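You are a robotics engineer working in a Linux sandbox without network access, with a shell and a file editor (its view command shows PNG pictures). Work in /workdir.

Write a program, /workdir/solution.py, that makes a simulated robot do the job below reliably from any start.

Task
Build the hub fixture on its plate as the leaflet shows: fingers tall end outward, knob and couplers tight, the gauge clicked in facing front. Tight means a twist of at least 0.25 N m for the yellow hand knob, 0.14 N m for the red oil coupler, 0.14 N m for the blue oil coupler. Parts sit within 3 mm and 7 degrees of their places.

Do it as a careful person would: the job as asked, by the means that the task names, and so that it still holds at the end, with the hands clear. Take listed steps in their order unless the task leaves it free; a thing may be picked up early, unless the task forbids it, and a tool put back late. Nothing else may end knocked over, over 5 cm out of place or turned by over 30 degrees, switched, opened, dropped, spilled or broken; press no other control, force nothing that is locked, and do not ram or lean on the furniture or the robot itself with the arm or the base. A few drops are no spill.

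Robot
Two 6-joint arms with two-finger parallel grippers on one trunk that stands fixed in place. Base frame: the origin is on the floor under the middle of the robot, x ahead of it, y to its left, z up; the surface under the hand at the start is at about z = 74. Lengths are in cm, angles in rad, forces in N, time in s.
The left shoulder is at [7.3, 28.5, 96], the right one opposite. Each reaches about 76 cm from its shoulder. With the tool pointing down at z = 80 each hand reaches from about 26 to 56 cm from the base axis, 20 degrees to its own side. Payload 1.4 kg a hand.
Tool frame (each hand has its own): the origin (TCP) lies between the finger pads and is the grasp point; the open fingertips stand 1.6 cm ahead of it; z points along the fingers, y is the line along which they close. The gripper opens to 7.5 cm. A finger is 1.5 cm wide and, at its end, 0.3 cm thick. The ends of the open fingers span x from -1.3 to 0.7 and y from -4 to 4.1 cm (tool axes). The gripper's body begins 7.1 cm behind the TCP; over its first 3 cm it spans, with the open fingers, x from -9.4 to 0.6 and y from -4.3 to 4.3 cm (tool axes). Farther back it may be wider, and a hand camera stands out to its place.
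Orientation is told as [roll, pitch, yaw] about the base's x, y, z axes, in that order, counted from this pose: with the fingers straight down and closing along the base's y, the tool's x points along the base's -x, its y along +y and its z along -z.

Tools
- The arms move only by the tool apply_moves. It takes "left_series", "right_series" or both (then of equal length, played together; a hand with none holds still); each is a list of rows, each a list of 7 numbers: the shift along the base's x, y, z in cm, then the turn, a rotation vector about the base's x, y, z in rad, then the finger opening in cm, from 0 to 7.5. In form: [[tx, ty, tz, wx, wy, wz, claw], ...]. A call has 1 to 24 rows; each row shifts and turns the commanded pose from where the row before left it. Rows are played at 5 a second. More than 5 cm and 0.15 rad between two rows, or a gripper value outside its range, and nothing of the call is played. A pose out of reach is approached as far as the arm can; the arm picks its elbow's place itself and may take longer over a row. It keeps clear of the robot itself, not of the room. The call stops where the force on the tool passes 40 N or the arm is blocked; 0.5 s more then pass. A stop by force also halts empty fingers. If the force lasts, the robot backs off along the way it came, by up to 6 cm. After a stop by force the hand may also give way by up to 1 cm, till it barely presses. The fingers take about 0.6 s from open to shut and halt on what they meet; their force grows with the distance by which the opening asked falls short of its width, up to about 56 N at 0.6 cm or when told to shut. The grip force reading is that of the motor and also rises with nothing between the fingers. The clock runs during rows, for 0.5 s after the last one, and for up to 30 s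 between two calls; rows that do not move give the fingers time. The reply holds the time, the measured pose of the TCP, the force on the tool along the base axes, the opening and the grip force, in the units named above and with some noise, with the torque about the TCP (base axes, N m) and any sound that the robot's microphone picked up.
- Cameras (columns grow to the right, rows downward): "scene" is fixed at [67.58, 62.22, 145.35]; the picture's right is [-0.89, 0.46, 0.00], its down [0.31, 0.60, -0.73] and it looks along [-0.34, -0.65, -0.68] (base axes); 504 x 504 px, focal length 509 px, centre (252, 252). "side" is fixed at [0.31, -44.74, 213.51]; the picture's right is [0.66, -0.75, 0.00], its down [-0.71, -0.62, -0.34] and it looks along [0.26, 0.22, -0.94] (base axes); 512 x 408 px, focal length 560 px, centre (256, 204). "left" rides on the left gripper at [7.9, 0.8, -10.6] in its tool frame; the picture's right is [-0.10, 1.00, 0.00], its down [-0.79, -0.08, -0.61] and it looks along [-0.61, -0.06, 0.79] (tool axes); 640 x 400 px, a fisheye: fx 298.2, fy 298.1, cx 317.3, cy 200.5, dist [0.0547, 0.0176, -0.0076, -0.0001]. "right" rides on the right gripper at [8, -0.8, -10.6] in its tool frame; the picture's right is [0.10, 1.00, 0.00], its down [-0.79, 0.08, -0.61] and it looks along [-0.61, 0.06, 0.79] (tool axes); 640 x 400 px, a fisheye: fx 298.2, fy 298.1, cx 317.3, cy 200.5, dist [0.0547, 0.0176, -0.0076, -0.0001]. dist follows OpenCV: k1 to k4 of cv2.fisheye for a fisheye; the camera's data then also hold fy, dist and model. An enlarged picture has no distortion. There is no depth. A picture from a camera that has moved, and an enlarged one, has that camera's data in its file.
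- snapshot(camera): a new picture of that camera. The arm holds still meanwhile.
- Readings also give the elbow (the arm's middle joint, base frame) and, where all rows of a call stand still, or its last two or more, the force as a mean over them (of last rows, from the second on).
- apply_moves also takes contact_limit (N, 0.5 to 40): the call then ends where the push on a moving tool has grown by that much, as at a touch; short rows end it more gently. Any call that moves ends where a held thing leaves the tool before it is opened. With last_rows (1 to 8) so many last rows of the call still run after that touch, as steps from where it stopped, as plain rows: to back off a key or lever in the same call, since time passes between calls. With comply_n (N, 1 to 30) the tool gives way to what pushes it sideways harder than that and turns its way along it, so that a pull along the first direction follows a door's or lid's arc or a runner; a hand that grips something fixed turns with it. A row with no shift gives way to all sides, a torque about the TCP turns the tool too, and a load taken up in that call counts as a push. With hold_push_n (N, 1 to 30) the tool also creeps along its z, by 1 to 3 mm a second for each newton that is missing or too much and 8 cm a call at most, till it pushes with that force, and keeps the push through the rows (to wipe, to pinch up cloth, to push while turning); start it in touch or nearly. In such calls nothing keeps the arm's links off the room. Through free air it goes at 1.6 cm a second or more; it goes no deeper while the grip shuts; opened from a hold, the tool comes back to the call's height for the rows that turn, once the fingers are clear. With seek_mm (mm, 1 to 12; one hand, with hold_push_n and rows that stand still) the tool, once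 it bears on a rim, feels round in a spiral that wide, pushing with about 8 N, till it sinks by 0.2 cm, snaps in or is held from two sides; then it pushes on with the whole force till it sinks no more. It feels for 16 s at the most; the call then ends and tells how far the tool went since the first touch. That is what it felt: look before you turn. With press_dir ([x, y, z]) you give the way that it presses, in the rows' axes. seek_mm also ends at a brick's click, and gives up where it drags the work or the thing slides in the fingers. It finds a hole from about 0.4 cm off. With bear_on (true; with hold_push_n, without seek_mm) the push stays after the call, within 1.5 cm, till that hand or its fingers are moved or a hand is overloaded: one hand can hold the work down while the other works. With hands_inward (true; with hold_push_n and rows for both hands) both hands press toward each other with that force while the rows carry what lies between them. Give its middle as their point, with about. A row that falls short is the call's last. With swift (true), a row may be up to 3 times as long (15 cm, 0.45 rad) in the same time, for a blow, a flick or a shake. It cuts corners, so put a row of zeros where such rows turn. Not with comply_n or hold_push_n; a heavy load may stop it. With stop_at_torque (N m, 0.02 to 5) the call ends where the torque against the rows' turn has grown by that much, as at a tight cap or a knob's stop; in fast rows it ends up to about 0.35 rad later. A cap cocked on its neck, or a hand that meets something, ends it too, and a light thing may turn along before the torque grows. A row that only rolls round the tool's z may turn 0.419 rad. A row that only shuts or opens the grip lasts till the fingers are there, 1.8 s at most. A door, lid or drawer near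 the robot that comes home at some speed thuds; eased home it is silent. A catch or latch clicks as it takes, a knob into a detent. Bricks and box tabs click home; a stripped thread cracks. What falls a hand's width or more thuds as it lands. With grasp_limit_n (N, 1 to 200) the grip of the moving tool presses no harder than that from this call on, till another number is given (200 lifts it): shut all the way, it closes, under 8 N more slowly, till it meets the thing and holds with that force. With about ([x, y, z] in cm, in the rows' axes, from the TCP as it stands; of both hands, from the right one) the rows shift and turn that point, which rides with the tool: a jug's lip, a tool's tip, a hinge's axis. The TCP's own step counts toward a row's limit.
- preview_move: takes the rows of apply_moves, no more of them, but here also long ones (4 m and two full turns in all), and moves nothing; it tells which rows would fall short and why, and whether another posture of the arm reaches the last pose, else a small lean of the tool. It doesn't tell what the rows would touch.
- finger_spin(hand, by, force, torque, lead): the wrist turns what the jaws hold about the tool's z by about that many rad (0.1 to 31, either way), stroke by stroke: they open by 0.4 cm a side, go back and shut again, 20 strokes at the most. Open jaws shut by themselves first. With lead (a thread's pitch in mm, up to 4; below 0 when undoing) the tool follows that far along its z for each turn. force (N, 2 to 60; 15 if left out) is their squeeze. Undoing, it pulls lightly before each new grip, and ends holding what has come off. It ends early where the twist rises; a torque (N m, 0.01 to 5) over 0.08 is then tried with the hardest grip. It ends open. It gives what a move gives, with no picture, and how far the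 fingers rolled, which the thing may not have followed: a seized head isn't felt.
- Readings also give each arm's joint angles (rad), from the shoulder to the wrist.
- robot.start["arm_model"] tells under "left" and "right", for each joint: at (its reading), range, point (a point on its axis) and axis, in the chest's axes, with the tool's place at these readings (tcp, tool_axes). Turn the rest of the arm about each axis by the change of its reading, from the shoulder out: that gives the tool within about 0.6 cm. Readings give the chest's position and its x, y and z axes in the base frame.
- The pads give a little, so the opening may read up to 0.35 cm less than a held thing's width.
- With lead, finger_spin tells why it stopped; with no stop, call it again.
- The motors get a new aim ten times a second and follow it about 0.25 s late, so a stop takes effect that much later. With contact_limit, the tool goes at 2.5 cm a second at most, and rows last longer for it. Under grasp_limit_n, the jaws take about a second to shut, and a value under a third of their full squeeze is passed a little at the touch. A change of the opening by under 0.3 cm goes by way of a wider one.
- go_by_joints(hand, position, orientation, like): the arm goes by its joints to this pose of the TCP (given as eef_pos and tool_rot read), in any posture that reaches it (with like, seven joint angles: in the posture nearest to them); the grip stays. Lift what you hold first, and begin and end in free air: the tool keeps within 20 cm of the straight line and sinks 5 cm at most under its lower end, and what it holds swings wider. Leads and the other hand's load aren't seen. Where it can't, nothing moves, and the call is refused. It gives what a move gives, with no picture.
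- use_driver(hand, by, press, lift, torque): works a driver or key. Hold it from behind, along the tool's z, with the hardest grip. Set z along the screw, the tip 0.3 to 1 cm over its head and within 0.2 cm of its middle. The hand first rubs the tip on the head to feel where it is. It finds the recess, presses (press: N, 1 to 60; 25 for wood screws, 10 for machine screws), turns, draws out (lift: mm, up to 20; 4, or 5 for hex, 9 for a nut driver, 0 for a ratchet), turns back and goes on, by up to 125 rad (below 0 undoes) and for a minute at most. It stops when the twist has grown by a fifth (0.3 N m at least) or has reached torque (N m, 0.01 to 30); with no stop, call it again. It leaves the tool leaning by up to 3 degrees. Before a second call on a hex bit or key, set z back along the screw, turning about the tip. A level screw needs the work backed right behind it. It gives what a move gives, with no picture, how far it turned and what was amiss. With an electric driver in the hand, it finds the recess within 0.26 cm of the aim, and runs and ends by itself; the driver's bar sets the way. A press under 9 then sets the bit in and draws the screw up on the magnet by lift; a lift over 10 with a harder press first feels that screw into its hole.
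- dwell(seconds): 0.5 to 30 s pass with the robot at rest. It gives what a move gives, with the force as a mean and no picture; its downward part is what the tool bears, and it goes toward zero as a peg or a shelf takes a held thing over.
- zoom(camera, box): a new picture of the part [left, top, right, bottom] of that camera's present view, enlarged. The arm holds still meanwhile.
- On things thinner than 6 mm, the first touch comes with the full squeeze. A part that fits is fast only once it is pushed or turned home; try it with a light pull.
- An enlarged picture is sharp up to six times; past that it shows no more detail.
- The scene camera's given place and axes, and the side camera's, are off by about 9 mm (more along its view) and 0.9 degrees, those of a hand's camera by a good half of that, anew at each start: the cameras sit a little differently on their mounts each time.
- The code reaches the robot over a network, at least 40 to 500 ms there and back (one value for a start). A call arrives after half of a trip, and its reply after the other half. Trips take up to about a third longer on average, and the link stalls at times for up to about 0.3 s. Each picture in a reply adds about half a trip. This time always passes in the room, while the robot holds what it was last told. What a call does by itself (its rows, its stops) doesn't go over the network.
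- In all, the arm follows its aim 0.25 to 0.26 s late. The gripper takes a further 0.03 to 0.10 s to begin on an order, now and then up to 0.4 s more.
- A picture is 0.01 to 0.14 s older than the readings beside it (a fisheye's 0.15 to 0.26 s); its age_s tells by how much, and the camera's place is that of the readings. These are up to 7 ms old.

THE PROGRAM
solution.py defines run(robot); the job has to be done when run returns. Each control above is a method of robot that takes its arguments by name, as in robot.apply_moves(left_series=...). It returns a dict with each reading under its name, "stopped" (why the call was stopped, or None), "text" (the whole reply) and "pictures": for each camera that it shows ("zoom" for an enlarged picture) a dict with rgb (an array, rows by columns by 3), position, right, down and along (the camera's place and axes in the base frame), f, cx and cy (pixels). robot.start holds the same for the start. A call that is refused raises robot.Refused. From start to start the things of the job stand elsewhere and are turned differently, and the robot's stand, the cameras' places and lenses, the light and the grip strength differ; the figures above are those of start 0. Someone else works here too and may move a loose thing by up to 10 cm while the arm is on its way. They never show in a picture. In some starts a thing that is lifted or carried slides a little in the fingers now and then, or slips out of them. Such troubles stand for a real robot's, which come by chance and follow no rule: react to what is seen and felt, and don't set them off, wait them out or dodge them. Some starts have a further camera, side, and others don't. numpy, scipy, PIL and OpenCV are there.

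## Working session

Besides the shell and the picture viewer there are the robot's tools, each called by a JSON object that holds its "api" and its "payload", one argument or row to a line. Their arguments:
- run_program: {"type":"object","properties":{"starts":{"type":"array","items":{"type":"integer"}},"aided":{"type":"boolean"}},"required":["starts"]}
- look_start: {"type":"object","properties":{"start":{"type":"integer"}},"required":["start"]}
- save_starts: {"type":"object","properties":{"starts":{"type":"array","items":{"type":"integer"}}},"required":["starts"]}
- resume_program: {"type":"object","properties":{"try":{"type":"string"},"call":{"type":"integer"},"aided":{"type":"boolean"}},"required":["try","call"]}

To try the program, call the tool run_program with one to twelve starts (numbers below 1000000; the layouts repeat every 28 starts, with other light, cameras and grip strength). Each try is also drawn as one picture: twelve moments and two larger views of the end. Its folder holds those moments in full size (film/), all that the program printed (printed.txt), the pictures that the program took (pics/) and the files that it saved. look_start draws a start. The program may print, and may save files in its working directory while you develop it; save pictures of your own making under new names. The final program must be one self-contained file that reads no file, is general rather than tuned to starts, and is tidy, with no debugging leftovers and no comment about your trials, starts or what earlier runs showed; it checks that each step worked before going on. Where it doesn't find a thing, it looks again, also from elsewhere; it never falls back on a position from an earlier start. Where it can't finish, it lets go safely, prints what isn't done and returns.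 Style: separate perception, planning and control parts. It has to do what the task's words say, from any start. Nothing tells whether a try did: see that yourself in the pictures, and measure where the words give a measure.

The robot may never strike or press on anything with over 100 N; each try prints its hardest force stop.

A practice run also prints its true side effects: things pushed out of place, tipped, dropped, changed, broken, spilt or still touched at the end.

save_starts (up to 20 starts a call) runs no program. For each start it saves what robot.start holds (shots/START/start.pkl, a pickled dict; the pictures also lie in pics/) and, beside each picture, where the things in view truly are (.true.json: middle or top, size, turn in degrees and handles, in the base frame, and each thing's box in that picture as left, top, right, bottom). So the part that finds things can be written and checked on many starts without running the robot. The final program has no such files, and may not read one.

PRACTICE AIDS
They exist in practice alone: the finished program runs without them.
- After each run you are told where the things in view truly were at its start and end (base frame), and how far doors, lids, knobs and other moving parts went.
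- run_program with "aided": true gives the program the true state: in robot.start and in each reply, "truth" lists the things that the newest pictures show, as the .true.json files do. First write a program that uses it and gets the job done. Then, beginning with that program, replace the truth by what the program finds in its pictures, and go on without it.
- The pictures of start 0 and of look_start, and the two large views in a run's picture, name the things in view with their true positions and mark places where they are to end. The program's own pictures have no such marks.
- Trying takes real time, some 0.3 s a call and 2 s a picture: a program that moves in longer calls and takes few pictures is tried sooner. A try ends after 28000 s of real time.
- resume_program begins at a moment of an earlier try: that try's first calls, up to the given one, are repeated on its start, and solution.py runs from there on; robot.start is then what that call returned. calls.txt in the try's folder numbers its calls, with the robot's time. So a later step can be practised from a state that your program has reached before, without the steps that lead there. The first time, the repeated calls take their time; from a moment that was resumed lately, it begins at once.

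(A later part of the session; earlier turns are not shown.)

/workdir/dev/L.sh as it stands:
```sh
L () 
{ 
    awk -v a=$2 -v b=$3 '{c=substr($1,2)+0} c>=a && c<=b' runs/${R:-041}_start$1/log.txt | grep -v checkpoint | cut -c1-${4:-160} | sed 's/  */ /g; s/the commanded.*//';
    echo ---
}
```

{"api": "run_program", "payload": {
  "starts": [113,114,115,119,122,123,126,127,131,133,136,139]
}}

```text
start 113: the program ran to its end; ended at 2488 s after 1460 calls; force stops 0; side effects: none; picture: runs/047_start113/film.png
truly, at the start (base frame, cm): steel dowel middle [20.8, -3.5, 75.4], turned -152.0 degrees; brass stop pin middle [32.6, -14.7, 75.8], turned 115.0 degrees; steel dowel middle [30.5, 11.3, 75.4], turned -81.0 degrees; brass stop pin middle [39.7, -35.3, 75.8], turned 21.0 degrees; grey fixture body middle [48.8, 5.1, 75.6], turned 118.0 degrees; rest finger middle [38.8, -39.0, 75.7], turned 28.0 degrees; rest finger middle [33.8, -37.4, 75.7], turned 9.0 degrees; rest finger middle [37.7, -48.3, 75.7], turned -37.0 degrees; rest finger middle [43.9, -57.7, 75.7], turned 12.0 degrees; rest finger middle [44.3, -34.3, 75.7], turned 27.0 degrees; rest finger middle [38.5, -43.5, 75.7], turned -5.0 degrees; rest finger middle [46.5, -46.4, 75.7], turned 8.0 degrees; rest finger middle [57.4, -54.0, 75.7], turned 36.0 degrees; red spring middle [32.2, -20.2, 75.1], turned 140.0 degrees; slotted collet middle [31.1, 18.5, 75.7], turned -128.0 degrees; black spreader cone middle [31.0, -0.7, 75.2], turned 158.0 degrees
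truly, at the end (base frame, cm): steel dowel middle [44.6, -21.1, 76.0], turned -168.0 degrees; brass stop pin middle [37.4, -18.1, 78.5], turned 40.0 degrees; brass stop pin middle [47.6, -13.8, 78.5], turned -54.0 degrees; grey fixture body middle [42.5, -16.0, 77.6], turned 90.0 degrees; rest finger middle [42.5, -20.6, 78.3], turned -90.0 degrees; rest finger middle [45.8, -19.2, 78.3], turned -45.0 degrees; rest finger middle [47.0, -16.0, 78.3], turned 0.0 degrees; rest finger middle [42.4, -11.4, 78.3], turned 90.0 degrees; rest finger middle [38.0, -16.0, 78.3], turned 180.0 degrees; rest finger middle [45.8, -12.7, 78.3], turned 46.0 degrees; rest finger middle [39.2, -12.7, 78.3], turned 135.0 degrees; rest finger middle [39.3, -19.2, 78.3], turned -134.0 degrees; red spring middle [42.5, -16.0, 79.5], turned 155.0 degrees; slotted collet middle [42.5, -16.0, 80.1], turned -174.0 degrees; black spreader cone middle [42.5, -16.0, 81.9], turned 128.0 degrees; yellow hand knob middle [42.5, -16.0, 84.0], turned -127.0 degrees
finger: the fingers do not get round the finger
finger: the fingers do not get round the finger
finger: the fingers do not get round the finger
finger: the fingers do not get round the finger
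knob tightened to 0.49 N m
red coupler: the red coupler is not in the hand as it should be
red coupler: the red coupler is not between the pads
red coupler: the red coupler is not between the pads
red coupler: the red coupler is not between the pads
red coupler: the red coupler is not between the pads
red coupler: the red coupler is not in the hand as it should be
red coupler: the red coupler is not between the pads
red coupler: the thread of the red coupler does not catch
red coupler: the red coupler is not where it was
red coupler: no red coupler is to be found
red coupler: no red coupler is to be found
red coupler: no red coupler is to be found
giving up on the red coupler
not done: 1 x red coupler, 1 x blue coupler, 1 x gauge

start 114: the program ran to its end; ended at 1483 s after 796 calls; force stops 0; side effects: none; picture: runs/047_start114/film.png
truly, at the start (base frame, cm): steel dowel middle [44.7, 27.8, 75.4], turned -58.0 degrees; brass stop pin middle [57.2, -22.0, 75.8], turned 54.0 degrees; steel dowel middle [41.7, 12.5, 75.4], turned -115.0 degrees; brass stop pin middle [38.7, -34.1, 75.8], turned 176.0 degrees; grey fixture body middle [56.2, 13.6, 75.6], turned -56.0 degrees; rest finger middle [57.0, -30.2, 75.7], turned -6.0 degrees; rest finger middle [44.8, -34.7, 75.7], turned -36.0 degrees; rest finger middle [39.1, -40.6, 75.7], turned 6.0 degrees; rest finger middle [41.6, -46.7, 75.7], turned 9.0 degrees; rest finger middle [49.5, -27.1, 75.7], turned 11.0 degrees; rest finger middle [55.5, -35.1, 75.7], turned -10.0 degrees; rest finger middle [61.1, -26.8, 75.7], turned 19.0 degrees; rest finger middle [60.8, -40.7, 75.7], turned -18.0 degrees; red spring middle [36.1, -1.7, 75.1], turned -121.0 degrees; slotted collet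 middle [36.4, 9.5, 75.7], turned -81.0 degrees; black spreader cone middle [52.6, 36.0, 75.2], turned 93.0 degrees
truly, at the end (base frame, cm): steel dowel middle [45.4, -0.9, 76.0], turned 9.0 degrees; brass stop pin middle [42.4, -8.2, 78.5], turned 175.0 degrees; steel dowel middle [49.6, -11.1, 76.0], turned -146.0 degrees; brass stop pin middle [52.5, -3.9, 78.5], turned -94.0 degrees; grey fixture body middle [47.5, -6.0, 77.6], turned -90.0 degrees; rest finger middle [50.6, -2.8, 78.3], turned 46.0 degrees; rest finger middle [47.5, -10.6, 78.3], turned -90.0 degrees; rest finger middle [50.7, -9.2, 78.3], turned -45.0 degrees; rest finger middle [47.4, -1.4, 78.3], turned 91.0 degrees; rest finger middle [44.2, -2.8, 78.3], turned 135.0 degrees; rest finger middle [52.0, -5.9, 78.3], turned 0.0 degrees; rest finger middle [44.3, -9.2, 78.3], turned -135.0 degrees; rest finger middle [42.9, -6.1, 78.3], turned 180.0 degrees; red spring middle [47.5, -6.0, 79.5], turned -121.0 degrees; slotted collet middle [47.5, -6.0, 80.1], turned -111.0 degrees; black spreader cone middle [47.5, -6.0, 81.9], turned 36.0 degrees
knob tightened to 0.46 N m
red coupler tightened to 0.32 N m
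blue coupler tightened to 0.49 N m
the fixture is built

start 115: the program ran to its end; ended at 2437 s after 1327 calls; force stops 0; side effects: none; picture: runs/047_start115/film.png
truly, at the start (base frame, cm): steel dowel middle [51.0, -36.9, 75.4], turned -47.0 degrees; brass stop pin middle [26.6, -9.8, 75.8], turned -72.0 degrees; steel dowel middle [27.4, -33.8, 75.4], turned 62.0 degrees; brass stop pin middle [59.4, -22.1, 75.8], turned 155.0 degrees; grey fixture body middle [56.7, 4.2, 75.6], turned -117.0 degrees; rest finger middle [42.0, -39.2, 75.7], turned 15.0 degrees; rest finger middle [42.6, -44.3, 75.7], turned 3.0 degrees; rest finger middle [41.5, -48.0, 75.7], turned 2.0 degrees; rest finger middle [42.7, -57.6, 75.7], turned 28.0 degrees; rest finger middle [63.2, -30.3, 75.7], turned -32.0 degrees; rest finger middle [49.2, -41.0, 75.7], turned -5.0 degrees; rest finger middle [58.2, -43.1, 75.7], turned -4.0 degrees; rest finger middle [52.6, -47.9, 75.7], turned 13.0 degrees; red spring middle [42.2, 21.4, 75.1], turned 80.0 degrees; slotted collet middle [34.6, 25.1, 75.7], turned 83.0 degrees; black spreader cone middle [27.9, -0.1, 75.2], turned -92.0 degrees
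truly, at the end (base frame, cm): steel dowel middle [45.4, -10.9, 76.0], turned -11.0 degrees; brass stop pin middle [26.6, -9.8, 75.8], turned -72.0 degrees; brass stop pin middle [59.4, -22.1, 75.8], turned 155.0 degrees; grey fixture body middle [47.5, -16.0, 77.6], turned -90.0 degrees; rest finger middle [50.8, -19.2, 78.3], turned -45.0 degrees; rest finger middle [50.7, -12.8, 78.3], turned 45.0 degrees; rest finger middle [47.5, -11.4, 78.3], turned 90.0 degrees; rest finger middle [47.5, -20.6, 78.3], turned -90.0 degrees; rest finger middle [42.5, -16.0, 78.7], turned -180.0 degrees; rest finger middle [52.1, -16.0, 78.3], turned 0.0 degrees; rest finger middle [44.3, -19.2, 78.3], turned -135.0 degrees; rest finger middle [44.3, -12.8, 78.3], turned 135.0 degrees; red spring middle [42.2, 21.4, 75.1], turned 80.0 degrees; slotted collet middle [34.6, 25.1, 75.7], turned 83.0 degrees; black spreader cone middle [27.9, -0.1, 75.2], turned -92.0 degrees; yellow hand knob middle [59.0, 25.4, 74.9], turned 158.0 degrees
finger: stopped in row 5 (right hand): the held thing left the tool; the commanded pose is now the measured one
finger: stopped in row 9 (right hand): the held thing left the tool; the commanded pose is now the measured one
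finger: the finger is not in the hand as it should be
finger: the finger does not go in
finger: the finger does not go in
finger: the finger does not go in
finger: the finger does not go in
finger: the finger does not go in
finger: the finger does not sit in its place
finger: the finger does not sit in its place
finger: stopped in row 6 (right hand): the held thing left the tool; the commanded pose is now the measured one
finger: stopped in row 6 (right hand): the held thing left the tool; the commanded pose is now the measured one
finger: the finger is not where it was
finger: no finger is to be found
finger: no finger is to be found
finger: no finger is to be found
giving up on the finger
not done: 1 x finger, 2 x pin, 1 x spring, 1 x collet, 1 x cone, 1 x knob, 1 x red coupler, 1 x blue coupler, 1 x gauge

start 119: the program ran to its end; ended at 1660 s after 780 calls; force stops 0; side effects: none; picture: runs/047_start119/film.png
truly, at the start (base frame, cm): steel dowel middle [59.3, 3.9, 75.4], turned 4.0 degrees; brass stop pin middle [33.9, 26.6, 75.8], turned -154.0 degrees; steel dowel middle [38.9, 15.7, 75.4], turned -123.0 degrees; brass stop pin middle [30.8, -12.8, 75.8], turned -66.0 degrees; grey fixture body middle [55.9, 16.1, 75.6], turned -147.0 degrees; rest finger middle [37.5, -26.3, 75.7], turned 15.0 degrees; rest finger middle [43.4, -23.2, 75.7], turned -36.0 degrees; rest finger middle [38.2, -32.1, 75.7], turned -14.0 degrees; rest finger middle [56.6, -36.0, 75.7], turned 42.0 degrees; rest finger middle [58.3, -20.7, 75.7], turned -16.0 degrees; rest finger middle [60.8, -25.5, 75.7], turned 4.0 degrees; rest finger middle [54.8, -31.4, 75.7], turned 40.0 degrees; rest finger middle [38.8, -37.3, 75.7], turned -4.0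 degrees; red spring middle [29.3, -3.2, 75.1], turned 117.0 degrees; slotted collet middle [31.1, 33.5, 75.7], turned 8.0 degrees; black spreader cone middle [41.2, 34.7, 75.2], turned -79.0 degrees
truly, at the end (base frame, cm): steel dowel middle [45.4, 4.1, 76.0], turned 6.0 degrees; brass stop pin middle [42.4, -3.1, 78.5], turned 146.0 degrees; brass stop pin middle [52.6, 1.1, 78.5], turned -66.0 degrees; grey fixture body middle [47.5, -1.0, 77.6], turned -90.0 degrees; rest finger middle [47.4, 3.6, 78.3], turned 90.0 degrees; rest finger middle [47.6, -5.7, 78.3], turned -90.0 degrees; rest finger middle [50.7, 2.3, 78.3], turned 45.0 degrees; rest finger middle [42.8, -1.1, 78.3], turned -180.0 degrees; rest finger middle [44.3, -4.3, 78.3], turned -135.0 degrees; rest finger middle [52.1, -1.0, 78.3], turned 1.0 degrees; rest finger middle [44.2, 2.3, 78.3], turned 135.0 degrees; rest finger middle [50.7, -4.2, 78.3], turned -44.0 degrees; red spring middle [47.5, -1.0, 79.5], turned 147.0 degrees; slotted collet middle [47.5, -1.0, 80.1], turned -67.0 degrees; black spreader cone middle [47.5, -1.1, 81.9], turned -125.0 degrees; yellow hand knob middle [47.5, -1.0, 84.0], turned 54.0 degrees
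knob tightened to 0.52 N m
red coupler tightened to 0.41 N m
blue coupler tightened to 0.41 N m
the fixture is built

start 122: the program ran to its end; ended at 1643 s after 873 calls; force stops 0; side effects: none; picture: runs/047_start122/film.png
truly, at the start (base frame, cm): steel dowel middle [45.0, -5.3, 75.4], turned -100.0 degrees; brass stop pin middle [62.1, -25.7, 75.8], turned 74.0 degrees; steel dowel middle [48.6, -36.6, 75.4], turned 141.0 degrees; brass stop pin middle [30.5, -27.5, 75.8], turned -24.0 degrees; grey fixture body middle [55.6, 2.7, 75.6], turned 103.0 degrees; rest finger middle [43.1, -40.3, 75.7], turned -18.0 degrees; rest finger middle [55.5, -34.8, 75.7], turned 34.0 degrees; rest finger middle [39.2, -44.5, 75.7], turned 24.0 degrees; rest finger middle [37.2, -53.3, 75.7], turned 22.0 degrees; rest finger middle [57.8, -41.0, 75.7], turned -10.0 degrees; rest finger middle [44.0, -49.0, 75.7], turned -18.0 degrees; rest finger middle [61.1, -48.8, 75.7], turned 15.0 degrees; rest finger middle [51.6, -49.0, 75.7], turned -30.0 degrees; red spring middle [54.0, 24.9, 75.1], turned -14.0 degrees; slotted collet middle [61.9, 25.6, 75.7], turned -166.0 degrees; black spreader cone middle [29.3, 2.2, 75.2], turned 131.0 degrees
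truly, at the end (base frame, cm): steel dowel middle [45.4, -10.9, 76.0], turned -160.0 degrees; brass stop pin middle [52.6, -13.8, 78.5], turned 20.0 degrees; steel dowel middle [49.6, -21.1, 76.0], turned 172.0 degrees; brass stop pin middle [42.4, -18.1, 78.5], turned -83.0 degrees; grey fixture body middle [47.5, -16.0, 77.6], turned 90.0 degrees; rest finger middle [52.0, -15.9, 78.3], turned 0.0 degrees; rest finger middle [43.0, -16.0, 78.3], turned -179.0 degrees; rest finger middle [50.7, -19.2, 78.3], turned -45.0 degrees; rest finger middle [47.4, -11.3, 78.3], turned 90.0 degrees; rest finger middle [44.2, -12.7, 78.3], turned 135.0 degrees; rest finger middle [50.7, -12.7, 78.3], turned 45.0 degrees; rest finger middle [44.3, -19.2, 78.3], turned -135.0 degrees; rest finger middle [47.5, -20.6, 78.3], turned -90.0 degrees; red spring middle [47.5, -15.9, 79.5], turned -56.0 degrees; slotted collet middle [47.5, -16.0, 80.1], turned 149.0 degrees; black spreader cone middle [47.5, -16.0, 81.9], turned 87.0 degrees
finger: stopped in row 5 (right hand): the held thing left the tool; the commanded pose is now the measured one
finger: stopped in row 11 (right hand): the held thing left the tool; the commanded pose is now the measured one
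finger: the fingers do not get round the finger
finger: the fingers do not get round the finger
pin: stopped in row 6 (right hand): the held thing left the tool; the commanded pose is now the measured one
knob tightened to 0.45 N m
red coupler tightened to 0.28 N m
blue coupler tightened to 0.29 N m
the fixture is built

start 123: the program ran to its end; ended at 1532 s after 752 calls; force stops 0; side effects: none; picture: runs/047_start123/film.png
truly, at the start (base frame, cm): steel dowel middle [33.0, -29.4, 75.4], turned 81.0 degrees; brass stop pin middle [51.3, -35.4, 75.8], turned -98.0 degrees; steel dowel middle [42.8, -35.8, 75.4], turned -46.0 degrees; brass stop pin middle [42.6, -22.2, 75.8], turned -152.0 degrees; grey fixture body middle [57.1, 1.7, 75.6], turned -120.0 degrees; rest finger middle [47.6, -40.9, 75.7], turned 8.0 degrees; rest finger middle [42.8, -43.0, 75.7], turned 4.0 degrees; rest finger middle [49.9, -49.8, 75.7], turned 37.0 degrees; rest finger middle [51.2, -53.8, 75.7], turned -6.0 degrees; rest finger middle [56.3, -39.3, 75.7], turned 25.0 degrees; rest finger middle [63.0, -45.6, 75.7], turned 9.0 degrees; rest finger middle [64.7, -50.1, 75.7], turned 28.0 degrees; rest finger middle [52.3, -58.4, 75.7], turned -17.0 degrees; red spring middle [35.0, 4.0, 75.1], turned 76.0 degrees; slotted collet middle [39.7, 11.1, 75.7], turned -168.0 degrees; black spreader cone middle [54.4, 15.4, 75.2], turned 29.0 degrees
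truly, at the end (base frame, cm): steel dowel middle [54.6, -21.1, 76.0], turned 102.0 degrees; brass stop pin middle [47.4, -18.2, 78.5], turned -160.0 degrees; steel dowel middle [50.4, -10.9, 76.0], turned -12.0 degrees; brass stop pin middle [57.6, -13.8, 78.5], turned 148.0 degrees; grey fixture body middle [52.5, -16.0, 77.6], turned -89.0 degrees; rest finger middle [55.8, -19.2, 78.3], turned -45.0 degrees; rest finger middle [52.5, -11.5, 78.3], turned 90.0 degrees; rest finger middle [52.6, -20.6, 78.3], turned -90.0 degrees; rest finger middle [55.7, -12.7, 78.3], turned 46.0 degrees; rest finger middle [49.2, -12.7, 78.3], turned 135.0 degrees; rest finger middle [49.3, -19.2, 78.3], turned -135.0 degrees; rest finger middle [47.9, -16.0, 78.3], turned -179.0 degrees; rest finger middle [57.1, -15.9, 78.3], turned 1.0 degrees; red spring middle [52.5, -16.0, 79.5], turned 28.0 degrees; slotted collet middle [52.5, -16.0, 80.1], turned 147.0 degrees; black spreader cone middle [52.5, -16.0, 81.9], turned -31.0 degrees
body: the body is not in the hand as it should be
knob tightened to 0.53 N m
red coupler tightened to 0.41 N m
blue coupler tightened to 0.45 N m
the fixture is built

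start 126: the program ran to its end; ended at 1465 s after 753 calls; force stops 0; side effects: none; picture: runs/047_start126/film.png
truly, at the start (base frame, cm): steel dowel middle [29.6, 18.2, 75.4], turned -107.0 degrees; brass stop pin middle [34.0, 18.6, 75.8], turned -68.0 degrees; steel dowel middle [39.8, -30.5, 75.4], turned -168.0 degrees; brass stop pin middle [25.4, -21.5, 75.8], turned 57.0 degrees; grey fixture body middle [54.6, 13.3, 75.6], turned -100.0 degrees; rest finger middle [42.9, -25.6, 75.7], turned 32.0 degrees; rest finger middle [39.9, -35.7, 75.7], turned 1.0 degrees; rest finger middle [40.4, -39.1, 75.7], turned -10.0 degrees; rest finger middle [45.2, -47.7, 75.7], turned 35.0 degrees; rest finger middle [52.3, -28.8, 75.7], turned 13.0 degrees; rest finger middle [50.3, -35.5, 75.7], turned -18.0 degrees; rest finger middle [37.9, -26.8, 75.7], turned -6.0 degrees; rest finger middle [38.1, -42.6, 75.7], turned -10.0 degrees; red spring middle [37.3, -15.1, 75.1], turned 105.0 degrees; slotted collet middle [60.3, -0.3, 75.7], turned 47.0 degrees; black spreader cone middle [45.7, 33.5, 75.2], turned 166.0 degrees
truly, at the end (base frame, cm): steel dowel middle [45.4, -0.9, 76.0], turned -11.0 degrees; brass stop pin middle [42.4, -8.2, 78.5], turned -97.0 degrees; steel dowel middle [49.6, -11.1, 76.0], turned -146.0 degrees; brass stop pin middle [52.6, -4.0, 78.5], turned 72.0 degrees; grey fixture body middle [47.5, -6.1, 77.6], turned -90.0 degrees; rest finger middle [42.8, -6.0, 78.3], turned 180.0 degrees; rest finger middle [50.8, -2.8, 78.3], turned 45.0 degrees; rest finger middle [52.0, -6.0, 78.3], turned 0.0 degrees; rest finger middle [44.2, -9.3, 78.3], turned -135.0 degrees; rest finger middle [50.7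, -9.2, 78.3], turned -45.0 degrees; rest finger middle [44.3, -2.8, 78.3], turned 135.0 degrees; rest finger middle [47.5, -10.7, 78.3], turned -90.0 degrees; rest finger middle [47.5, -1.5, 78.3], turned 90.0 degrees; red spring middle [47.5, -6.0, 79.5], turned 135.0 degrees; slotted collet middle [47.5, -6.0, 80.1], turned 32.0 degrees; black spreader cone middle [47.5, -6.0, 81.9], turned 121.0 degrees
knob tightened to 0.54 N m
red coupler tightened to 0.31 N m
blue coupler tightened to 0.31 N m
the fixture is built

start 127: the program ran to its end; ended at 48 s after 34 calls; force stops 0; side effects: none; picture: runs/047_start127/film.png
truly, at the start (base frame, cm): steel dowel middle [44.4, -1.8, 75.4], turned 42.0 degrees; brass stop pin middle [35.0, -28.7, 75.8], turned 134.0 degrees; steel dowel middle [45.2, -42.8, 75.4], turned -15.0 degrees; brass stop pin middle [54.9, -36.5, 75.8], turned 1.0 degrees; grey fixture body middle [57.9, 11.7, 75.6], turned 135.0 degrees; rest finger middle [61.4, -41.9, 75.7], turned 35.0 degrees; rest finger middle [49.6, -35.4, 75.7], turned 1.0 degrees; rest finger middle [48.5, -49.4, 75.7], turned 10.0 degrees; rest finger middle [50.4, -41.9, 75.7], turned -28.0 degrees; rest finger middle [61.0, -37.3, 75.7], turned 34.0 degrees; rest finger middle [56.9, -45.7, 75.7], turned -7.0 degrees; rest finger middle [59.7, -50.8, 75.7], turned 11.0 degrees; rest finger middle [65.4, -53.6, 75.7], turned 17.0 degrees; red spring middle [34.8, -4.5, 75.1], turned -89.0 degrees; slotted collet middle [31.5, 3.7, 75.7], turned 126.0 degrees; black spreader cone middle [36.8, 15.6, 75.2], turned -22.0 degrees
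truly, at the end (base frame, cm): steel dowel middle [44.4, -1.8, 75.4], turned 42.0 degrees; brass stop pin middle [35.0, -28.7, 75.8], turned 134.0 degrees; steel dowel middle [45.2, -42.8, 75.4], turned -15.0 degrees; brass stop pin middle [54.9, -36.5, 75.8], turned 1.0 degrees; grey fixture body middle [57.9, 11.7, 75.6], turned 135.0 degrees; rest finger middle [61.4, -41.9, 75.7], turned 35.0 degrees; rest finger middle [49.6, -35.4, 75.7], turned 1.0 degrees; rest finger middle [48.5, -49.4, 75.7], turned 10.0 degrees; rest finger middle [50.4, -41.9, 75.7], turned -28.0 degrees; rest finger middle [61.0, -37.3, 75.7], turned 34.0 degrees; rest finger middle [56.9, -45.7, 75.7], turned -7.0 degrees; rest finger middle [59.7, -50.8, 75.7], turned 11.0 degrees; rest finger middle [65.4, -53.6, 75.7], turned 17.0 degrees; red spring middle [34.8, -4.5, 75.1], turned -89.0 degrees; slotted collet middle [31.5, 3.7, 75.7], turned 126.0 degrees; black spreader cone middle [36.8, 15.6, 75.2], turned -22.0 degrees
the right arm does not get where it should
not done: 2 x dowel, 1 x body, 8 x finger, 2 x pin, 1 x spring, 1 x collet, 1 x cone, 1 x knob, 1 x red coupler, 1 x blue coupler, 1 x gauge

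start 131: the program ran to its end; ended at 1893 s after 1051 calls; force stops 0; side effects: none; picture: runs/047_start131/film.png
truly, at the start (base frame, cm): steel dowel middle [36.3, 7.8, 75.4], turned -52.0 degrees; brass stop pin middle [45.0, 5.6, 75.8], turned -134.0 degrees; steel dowel middle [44.2, 25.5, 75.4], turned 163.0 degrees; brass stop pin middle [37.2, -15.4, 75.8], turned 72.0 degrees; grey fixture body middle [59.1, 16.8, 75.6], turned 58.0 degrees; rest finger middle [44.2, -16.3, 75.7], turned 23.0 degrees; rest finger middle [52.7, -20.5, 75.7], turned -35.0 degrees; rest finger middle [50.0, -27.4, 75.7], turned 39.0 degrees; rest finger middle [51.1, -39.8, 75.7], turned 9.0 degrees; rest finger middle [68.9, -24.7, 75.7], turned 23.0 degrees; rest finger middle [51.9, -32.7, 75.7], turned -20.0 degrees; rest finger middle [63.7, -32.8, 75.7], turned -29.0 degrees; rest finger middle [68.4, -37.2, 75.7], turned 40.0 degrees; red spring middle [73.5, 27.9, 75.1], turned -145.0 degrees; slotted collet middle [37.9, -0.8, 75.7], turned -100.0 degrees; black spreader cone middle [38.9, 15.5, 75.2], turned 174.0 degrees
truly, at the end (base frame, cm): steel dowel middle [59.6, -6.1, 76.0], turned -66.0 degrees; brass stop pin middle [62.6, 1.1, 78.5], turned -151.0 degrees; steel dowel middle [55.4, 4.1, 76.0], turned 146.0 degrees; brass stop pin middle [52.4, -3.1, 78.5], turned 70.0 degrees; grey fixture body middle [57.5, -1.0, 77.6], turned 90.0 degrees; rest finger middle [62.0, -1.0, 78.3], turned 0.0 degrees; rest finger middle [54.3, -4.2, 78.3], turned -135.0 degrees; rest finger middle [57.5, -5.6, 78.3], turned -90.0 degrees; rest finger middle [60.7, -4.2, 78.3], turned -45.0 degrees; rest finger middle [57.5, 3.5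, 78.3], turned 90.0 degrees; rest finger middle [60.7, 2.2, 78.3], turned 45.0 degrees; rest finger middle [54.3, 2.2, 78.3], turned 135.0 degrees; rest finger middle [53.0, -1.0, 78.3], turned 180.0 degrees; red spring middle [57.5, -1.0, 79.5], turned -171.0 degrees; slotted collet middle [57.5, -1.0, 80.1], turned -100.0 degrees; black spreader cone middle [57.5, -1.0, 81.9], turned 8.0 degrees
finger: the finger is not in the hand as it should be
finger: the finger does not sit in its place
finger: the finger is not in the hand as it should be
spring: the fingers do not get round the spring
cone: stopped in row 12 (right hand): the held thing left the tool; the commanded pose is now the measured one
knob tightened to 0.48 N m
red coupler tightened to 0.55 N m
blue coupler tightened to 0.42 N m
the fixture is built

start 133: the program ran to its end; ended at 1764 s after 892 calls; force stops 0; side effects: none; picture: runs/047_start133/film.png
truly, at the start (base frame, cm): steel dowel middle [44.5, 22.9, 75.4], turned -80.0 degrees; brass stop pin middle [45.9, -1.7, 75.8], turned 136.0 degrees; steel dowel middle [71.1, -6.7, 75.4], turned 25.0 degrees; brass stop pin middle [46.2, 27.4, 75.8], turned -51.0 degrees; grey fixture body middle [63.0, 29.5, 75.6], turned 90.0 degrees; rest finger middle [43.3, -5.3, 75.7], turned -17.0 degrees; rest finger middle [48.6, -22.0, 75.7], turned -38.0 degrees; rest finger middle [52.2, -16.2, 75.7], turned -4.0 degrees; rest finger middle [52.2, -26.9, 75.7], turned -6.0 degrees; rest finger middle [59.2, -13.6, 75.7], turned 29.0 degrees; rest finger middle [48.6, -9.9, 75.7], turned 10.0 degrees; rest finger middle [61.4, -20.7, 75.7], turned -1.0 degrees; rest finger middle [61.9, -31.9, 75.7], turned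 -27.0 degrees; red spring middle [68.7, 6.3, 75.1], turned -4.0 degrees; slotted collet middle [46.1, 15.4, 75.7], turned -90.0 degrees; black spreader cone middle [51.9, 36.1, 75.2], turned -59.0 degrees
truly, at the end (base frame, cm): steel dowel middle [59.6, 3.9, 76.0], turned -56.0 degrees; brass stop pin middle [52.4, 6.9, 78.5], turned 107.0 degrees; steel dowel middle [55.4, 14.1, 76.0], turned 79.0 degrees; brass stop pin middle [62.6, 11.1, 78.5], turned -97.0 degrees; grey fixture body middle [57.5, 9.0, 77.6], turned 90.0 degrees; rest finger middle [62.1, 9.1, 78.3], turned 0.0 degrees; rest finger middle [60.8, 5.7, 78.3], turned -45.0 degrees; rest finger middle [57.5, 13.6, 78.3], turned 90.0 degrees; rest finger middle [57.5, 4.5, 78.3], turned -90.0 degrees; rest finger middle [52.9, 9.1, 78.3], turned 180.0 degrees; rest finger middle [60.7, 12.2, 78.3], turned 45.0 degrees; rest finger middle [54.3, 5.8, 78.3], turned -135.0 degrees; rest finger middle [54.3, 12.3, 78.3], turned 135.0 degrees; red spring middle [57.4, 9.0, 79.5], turned -36.0 degrees; slotted collet middle [57.5, 9.0, 80.1], turned -90.0 degrees; black spreader cone middle [57.5, 9.0, 81.9], turned -89.0 degrees
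finger: a pose is out of the left arm's reach
knob tightened to 0.69 N m
red coupler tightened to 0.32 N m
blue coupler tightened to 0.36 N m
the fixture is built

start 136: the program ran to its end; ended at 1700 s after 795 calls; force stops 0; side effects: none; picture: runs/047_start136/film.png
truly, at the start (base frame, cm): steel dowel middle [34.7, 16.2, 75.4], turned 124.0 degrees; brass stop pin middle [56.8, -30.2, 75.8], turned 170.0 degrees; steel dowel middle [65.4, -25.9, 75.4], turned -60.0 degrees; brass stop pin middle [64.9, -11.7, 75.8], turned 165.0 degrees; grey fixture body middle [61.0, 11.0, 75.6], turned 11.0 degrees; rest finger middle [36.9, -16.8, 75.7], turned -18.0 degrees; rest finger middle [43.9, -30.9, 75.7], turned 26.0 degrees; rest finger middle [48.9, -33.5, 75.7], turned -12.0 degrees; rest finger middle [50.4, -40.8, 75.7], turned -35.0 degrees; rest finger middle [51.8, -27.1, 75.7], turned 37.0 degrees; rest finger middle [64.1, -30.8, 75.7], turned 19.0 degrees; rest finger middle [64.4, -41.1, 75.7], turned 38.0 degrees; rest finger middle [48.7, -46.7, 75.7], turned 22.0 degrees; red spring middle [51.6, 22.9, 75.1], turned 126.0 degrees; slotted collet middle [32.9, 8.2, 75.7], turned -177.0 degrees; black spreader cone middle [40.1, 6.2, 75.2], turned -62.0 degrees
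truly, at the end (base frame, cm): brass stop pin middle [57.6, -3.9, 78.5], turned -145.0 degrees; steel dowel middle [50.4, -0.9, 76.0], turned -33.0 degrees; brass stop pin middle [47.4, -8.1, 78.5], turned -121.0 degrees; grey fixture body middle [52.5, -6.0, 77.6], turned -90.0 degrees; rest finger middle [52.5, -10.5, 78.3], turned -91.0 degrees; rest finger middle [55.8, -2.7, 78.3], turned 45.0 degrees; rest finger middle [57.1, -6.0, 78.3], turned 0.0 degrees; rest finger middle [55.7, -9.2, 78.3], turned -45.0 degrees; rest finger middle [52.5, -1.5, 78.3], turned 90.0 degrees; rest finger middle [49.3, -2.8, 78.3], turned 135.0 degrees; rest finger middle [47.9, -6.0, 78.3], turned 179.0 degrees; rest finger middle [49.3, -9.2, 78.3], turned -135.0 degrees; red spring middle [52.5, -6.0, 79.5], turned 81.0 degrees; slotted collet middle [52.5, -6.0, 80.1], turned 153.0 degrees; black spreader cone middle [52.5, -5.9, 81.9], turned -76.0 degrees; yellow hand knob middle [52.5, -6.0, 84.0], turned -129.0 degrees
spring: the spring is not where it was
knob tightened to 0.48 N m
red coupler tightened to 0.44 N m
blue coupler tightened to 0.44 N m
the fixture is built

start 139: the program ran to its end; ended at 1700 s after 861 calls; force stops 0; side effects: none; picture: runs/047_start139/film.png
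truly, at the start (base frame, cm): steel dowel middle [30.6, -5.4, 75.4], turned -132.0 degrees; brass stop pin middle [50.5, 14.4, 75.8], turned -109.0 degrees; steel dowel middle [31.9, -26.8, 75.4], turned 89.0 degrees; brass stop pin middle [40.2, -16.3, 75.8], turned -144.0 degrees; grey fixture body middle [63.4, 10.7, 75.6], turned 178.0 degrees; rest finger middle [48.4, -28.3, 75.7], turned 29.0 degrees; rest finger middle [42.6, -22.9, 75.7], turned -28.0 degrees; rest finger middle [43.2, -26.8, 75.7], turned 0.0 degrees; rest finger middle [37.8, -46.2, 75.7], turned -6.0 degrees; rest finger middle [53.7, -29.6, 75.7], turned 18.0 degrees; rest finger middle [49.3, -23.9, 75.7], turned -8.0 degrees; rest finger middle [44.9, -34.6, 75.7], turned 16.0 degrees; rest finger middle [63.0, -45.6, 75.7], turned -26.0 degrees; red spring middle [37.1, 20.9, 75.1], turned -6.0 degrees; slotted collet middle [35.5, 28.5, 75.7], turned 94.0 degrees; black spreader cone middle [39.8, 15.4, 75.2], turned 19.0 degrees
truly, at the end (base frame, cm): steel dowel middle [54.6, -11.1, 76.0], turned -166.0 degrees; brass stop pin middle [47.4, -8.1, 78.5], turned -154.0 degrees; steel dowel middle [50.4, -0.9, 76.0], turned 121.0 degrees; brass stop pin middle [57.5, -3.9, 78.5], turned -141.0 degrees; grey fixture body middle [52.4, -6.0, 77.6], turned 90.0 degrees; rest finger middle [52.5, -1.4, 78.3], turned 90.0 degrees; rest finger middle [49.1, -2.7, 78.3], turned 135.0 degrees; rest finger middle [57.1, -6.0, 78.3], turned 0.0 degrees; rest finger middle [55.7, -9.2, 78.3], turned -45.0 degrees; rest finger middle [55.7, -2.7, 78.3], turned 45.0 degrees; rest finger middle [49.3, -9.2, 78.3], turned -135.0 degrees; rest finger middle [47.9, -6.0, 78.3], turned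 179.0 degrees; rest finger middle [52.5, -10.6, 78.3], turned -90.0 degrees; red spring middle [52.5, -5.9, 79.5], turned -36.0 degrees; slotted collet middle [52.5, -6.0, 80.1], turned 79.0 degrees; black spreader cone middle [52.5, -5.9, 81.9], turned -11.0 degrees
finger: the finger is not in the hand as it should be
finger: the fingers do not get round the finger
knob tightened to 0.54 N m
red coupler tightened to 0.46 N m
blue coupler tightened to 0.33 N m
the fixture is built
```

```bash
cd /workdir; source dev/L.sh; R=047; cat runs/047_start127/log.txt | cut -c1-200; cat runs/047_start127/calls.txt | tail -20; python dev/sum.py 047; grep -c moving runs/047*/log.txt
```

```text
[8]   moving [-0.121  0.015  0.014]
[11]   moving [-0.138  0.023  0.044]
[14]   moving [-0.016 -0.034  0.092]
[17]   moving [0.003 0.064 0.053]
[21]   resume [-0.002  0.018 -0.044  0.065 -0.006 -0.002]
[22]   resume [ 0.005 -0.026  0.049  0.072  0.006  0.001]
[24]   moving [-0.008 -0.044  0.057]
[27]   moving [-0.037 -0.111  0.016]
[29]   resume [-0.289 -0.725  0.479  0.023  0.092 -1.269]
[30]   resume [-0.247 -0.616  0.399  0.013  0.066 -1.116]
[31]   resume [-0.199 -0.471  0.302 -0.     0.029 -0.886]
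[32]   resume [-0.097 -0.218  0.143 -0.011 -0.016 -0.441]
15 22.2 s snapshot
16 24.8 s apply_moves
17 24.9 s snapshot
18 25.3 s snapshot
19 27.9 s apply_moves
20 28.1 s snapshot
21 31.7 s apply_moves
22 33.0 s apply_moves
23 33.9 s apply_moves
24 34.1 s snapshot
25 34.4 s snapshot
26 37.0 s apply_moves
27 37.3 s snapshot
28 37.6 s snapshot
29 40.0 s apply_moves
30 41.2 s apply_moves
31 42.5 s apply_moves
32 44.4 s apply_moves
33 46.3 s apply_moves
34 47.4 s apply_moves
047_start113  |86 dowR0:dv |104 dowR8:dsv |125 bodR24:ddv |149 finR0:dv |166 finR0:dv |184 finR0:dv |201 finR0:dsv |221 finR0:dstdsv |245 finR16:dsvv |270 finR46>: |287 finR24:dsv |309 finR29>: |311 finR32h>: |313 finR29hh>: <317 fingers do not get round fin> |318 finR24h>: <322 fingers do not get round fin> |323 finR46h>: <330 fingers do not get round fin> |331 finR0X>:C |338 finR38>: |341 finR32hh>: <348 fingers do not get round fin> |349 finR32h>:C |353 finR8>: |369 finR24:ds*3vvvvvvvvv |404 pinR16:dv |422 pinR16:dv |439 sprR16^:dv |457 colR24:ddstddstdstdv |495 conR0^:dv |514 knoL0>: |529 knoR0:dscdscdscdscTv |649 redR0: <656 red coupler is not in hand a> <657 while putting aside:  1 : he> |717 redR0: |721 redR10: <728 red coupler is not between p> |729 redR8:C |734 redR8: <741 red coupler is not between p> |742 redR29:C |747 redR35: <753 red coupler is not between p> |754 redR8:C |760 redR10: <767 red coupler is not between p> |768 redR35:C |772 redR34: |775 redR35:C |780 redR35: <787 red coupler is not in hand a> <790 while putting aside: red cou> |797 redR0: <803 red coupler is not between p> |804 redR20:dcdcdcdcdcdcdcdcdcdcdcdc <911 thread of red coupler does n> |923 redR24: <927 red coupler is not where it > <1077 missing ['red coupler']> <++1208 no red coupler is to be foun>
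047_start114  |96 dowR24:dv |116 dowL0:dv |134 bodL29:ddsv |159 finR16:dv |177 finR16:dstdsv |201 finR8:dv |220 finR16:dstdsv |245 finR10:dstdsvv |277 finR0: |280 finR0:ds*6dv |334 finR24>: |354 finR24:dv |376 finR29>: |393 finL24:dvvvvvvvvvvvv |434 pinR32:dsv |456 pinR16:dsv |476 sprR16^:dv |493 colR16:ddsdsv |520 conL29^:dv |542 knoL29:dcTv |666 redR0:dscTv |719 bluR0:dscTv |774 gauR8:d (snap)sv
047_start115  |95 dowR0:dsv |114 dowR0:dv |132 bodR35:ddv |155 finR8:dstdssssdv |187 finR8:dsv |207 finR0:dv |226 finR0:ds*3v |256 finR0:dv |278 finR8:dsv |301 finR24>: <309  5 : held thing left tool> |315 finR32>: |335 finR24: <347  9 : held thing left tool> |355 finR24>: |369 finR24:dstdv |395 finR42~13_>: |414 finR24: <423 is not in hand as it should > <424 while putting aside:  1 : he> |429 finR24:ds*8d <485 does not go in> |496 finR16h:ds*12 <563 does not go in> |575 finR24:ds*12 <643 does not go in> |654 finR35h:ds*12 <726 does not go in> |737 finR16hh:ds*8d <792 does not go in> |803 finR46:dssssvvvv <834 does not sit in its place> |835 finR16h:C |839 finR16h:dvvvv <864 does not sit in its place> |865 finR24:C |870 finR24: <876  6 : held thing left tool>vvvv |889 finR35hh: <895  6 : held thing left tool>vvvv |908 finR35h: <912 is not where it was> <1028 missing ['finger']> <++1125 no is to be found>
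047_start119  |86 dowR29:dsv |108 dowL32:dv |131 bodL24:ddsv |155 finR24:dsvv |177 finR24:dstdsvv |204 finR24:dvv |224 finR24:ds*4vv |262 finR10:dstdsvv |294 finR8:ds*5v |343 finR24>: |360 finR24:ds*3v |395 finR24>: |412 finL24:dvvvvvvvvvvvv |451 pinL29:dv |471 pinL16:dstdsv |494 sprL10^:dv |515 colL24:dddv |541 conL24^:dv |560 knoL24:dcTv |651 redR0:dcTv |703 bluR0:dcTv |757 gauR16:ds (snap)sv
047_start122  |91 dowR0:dv |108 dowR0:dv |127 bodR35:dsdv |152 finR16:dvv |171 finR8:dv |189 finR0:dsv |208 finR0:dsv |228 finR16:dstdsv |253 finR24>: |268 finR0:dv |289 finR24>: |306 finR24: <317  5 : held thing left tool> |324 finR24: <335  11 : held thing left tool> |343 finR38>: |360 finR24:dsv |382 finR12~112_>: |403 finR49hh~7_>: <412 fingers do not get round fin> |413 finR49hh~7_>: <421 fingers do not get round fin> |422 finR35hh~13_>: |440 finR24:ds*3vvvvvvvvv |476 pinR29: <483  6 : held thing left tool> |489 pinR29:dsv |507 pinR16:dv |524 sprL42^:dsv |547 colL42:ds*14v |639 conR8^:dv |660 knoR35:dcTv |750 redR0:dcTv |800 bluR0:dcTv |851 gauR8:d (snap)sv
047_start123  |89 dowR8:dv |107 dowR8:dsv |125 bodR35:C |129 bodL32~180_>: <138 body is not in hand as it sh> <142 while putting aside: body is> |149 bodL0>: |163 bodR24:ddv |186 finR24:dvv |206 finR24:dvv |225 finR16:dv |243 finR16:ds*3v |273 finR0:dv |296 finR16:dsv |317 finR35>: |331 finR24:dv |352 finR50>: |368 finR24:dstdsvvvvvvvvv |404 pinR32^:dsv |423 pinR16:dv |442 sprR16^:dv |459 colR24:dddsv |482 conL16>: |497 conR16^:dv |517 knoL32>: |533 knoR16:dcTv |624 redR0:dscTv |677 bluR8:dscTv |729 gauR24:ds (snap)sv
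047_start126  |92 dowR8:dv |109 dowL0:dsv |128 bodL29:dsdsv |156 finR24:dsv |175 finR24:ds*3dvv |207 finR8:dv |225 finR16:ds*3v |255 finR10:dv |273 finR0:dv |293 finR0>: |310 finR24:dsv |332 finR29>: |346 finL24:dvvvvvvvvvvv |384 pinL29:dsv |407 pinL24:dv |428 sprR16^:dstdsv |451 colL38:dddv |478 conL29^:dsv |499 knoL29:dcTv |624 redR0:dscTv |677 bluR0:dscTv |730 gauR16:d (snap)sv
047_start127 
047_start131  |99 dowR35:dsv |121 dowL32:dv |143 bodL42:dsdsv |170 finR40hh^~12: <180 is not in hand as it should > <181 while putting aside:  1 : he> |186 finR40hh^~12:dsv |207 finR40hh^~15:dsssvv |234 finR38h^~15:dssvvvv <265 does not sit in its place> |266 finR38hh^~15:dsv |291 finR50>: |312 finL29^~9:dv |335 finR35^~6: |339 finR0>: |356 finR28^~3:dv |377 finR42>: |395 finL29:dv |420 finR8>: |438 finR24:dsv |460 finR55>: |476 finR29: <486 is not in hand as it should > <487 while putting aside:  1 : he> |493 finR29:ds*3dvvvvvvvvv |538 pinL46:dv |562 pinL35:dsv |583 sprL55hhhh: <588 fingers do not get round spr> |589 sprL55hhhh:dv |611 colR35:ds*3v |640 conR35^: (thud) <651  12 : held thing left tool>vvvv |666 conL42^:dv |691 knoL42:dcTv |916 redR16:dcTv |969 bluR29:dcTv |1025 gauR38:ds (snap)sv
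047_start133  |85 sprL42>: |105 dowL38^:dv |125 dowR55>: |141 dowL24:dv |159 bodL35:dsdsv |184 finL35hh: <193 a pose is out of left arm's > |204 finL35h:dvv |227 finR24>: |243 finL31^~12:dsssv |266 finR0>: |282 finL35h:dsv |305 finR16>: |321 finL12^~6:dv |339 finR8>: |354 finL31^~12:dsvv |378 finR32>: |396 finL24:dv |418 finR29>: |435 finR35: |439 finR35h:dsv |459 finR42hh: |463 finR29>: |478 finL24:dvvvvvvvvv |509 pinL42:ds*4v |546 pinL24:dsv |565 sprL32^:dv |583 colL32:dddsv |607 conL32^:dv |625 knoL35:dcTv |750 redR24:dcTv |801 bluR35:dcTv |868 gauR46:ds (snap)sv
047_start136  |88 dowR24:dv |109 dowR38:dsv |127 bodL42:dsdsv |154 finR32h:dvv |174 finR32h:dvv |195 finR25^~6:dv |212 finR32h:dstdsvv |241 finR10h:dsv |263 finR35>: |280 finL24:dstdsv |304 finR8>: |320 finR24:dstdsv |347 finR50>: |367 finL29:dvvvvvvvvvv |403 pinR24>: |419 pinL42:dsv |442 pinR38:dsv |466 sprL35^: <472 spring is not where it was> |476 sprL35^:dv |499 colR29:dddv |524 conR29^:dv |543 knoL38:dcTv |668 redR0:dscTv |720 bluR16:dcTv |772 gauR24:ds (snap)sv
047_start139  |98 dowR16:dv |117 dowR24:dv |137 bodL42:ddv |162 finR32h:ds*3vv |196 finR32h:dvv |221 finR32h:dvv |244 finR32h: <252 is not in hand as it should > <253 while putting aside:  1 : he> |260 finR0>: |276 finL35:dstdv |301 finR38>: <306 fingers do not get round fin> |307 finR35>: |323 finR10:dsv |344 finR42>: |361 finL24:dsv |383 finR0hh>: |400 finR24:dv |422 finR54~26_>: |439 finR0>: |456 finL29:dsvvvvvvvvvv |493 pinL42:dsv |514 pinL29:dsv |533 sprR35^:dsv |557 colL35:dddsv |584 conR29^:dv |606 knoL38:dcTv |732 redR0:dcTv |784 bluR8:dcTv |839 gauR24:d (snap)sv
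runs/047_start113/log.txt:74
runs/047_start114/log.txt:78
runs/047_start115/log.txt:109
runs/047_start119/log.txt:76
runs/047_start122/log.txt:69
runs/047_start123/log.txt:32
runs/047_start126/log.txt:54
runs/047_start127/log.txt:6
runs/047_start131/log.txt:107
runs/047_start133/log.txt:65
runs/047_start136/log.txt:55
runs/047_start139/log.txt:91
```

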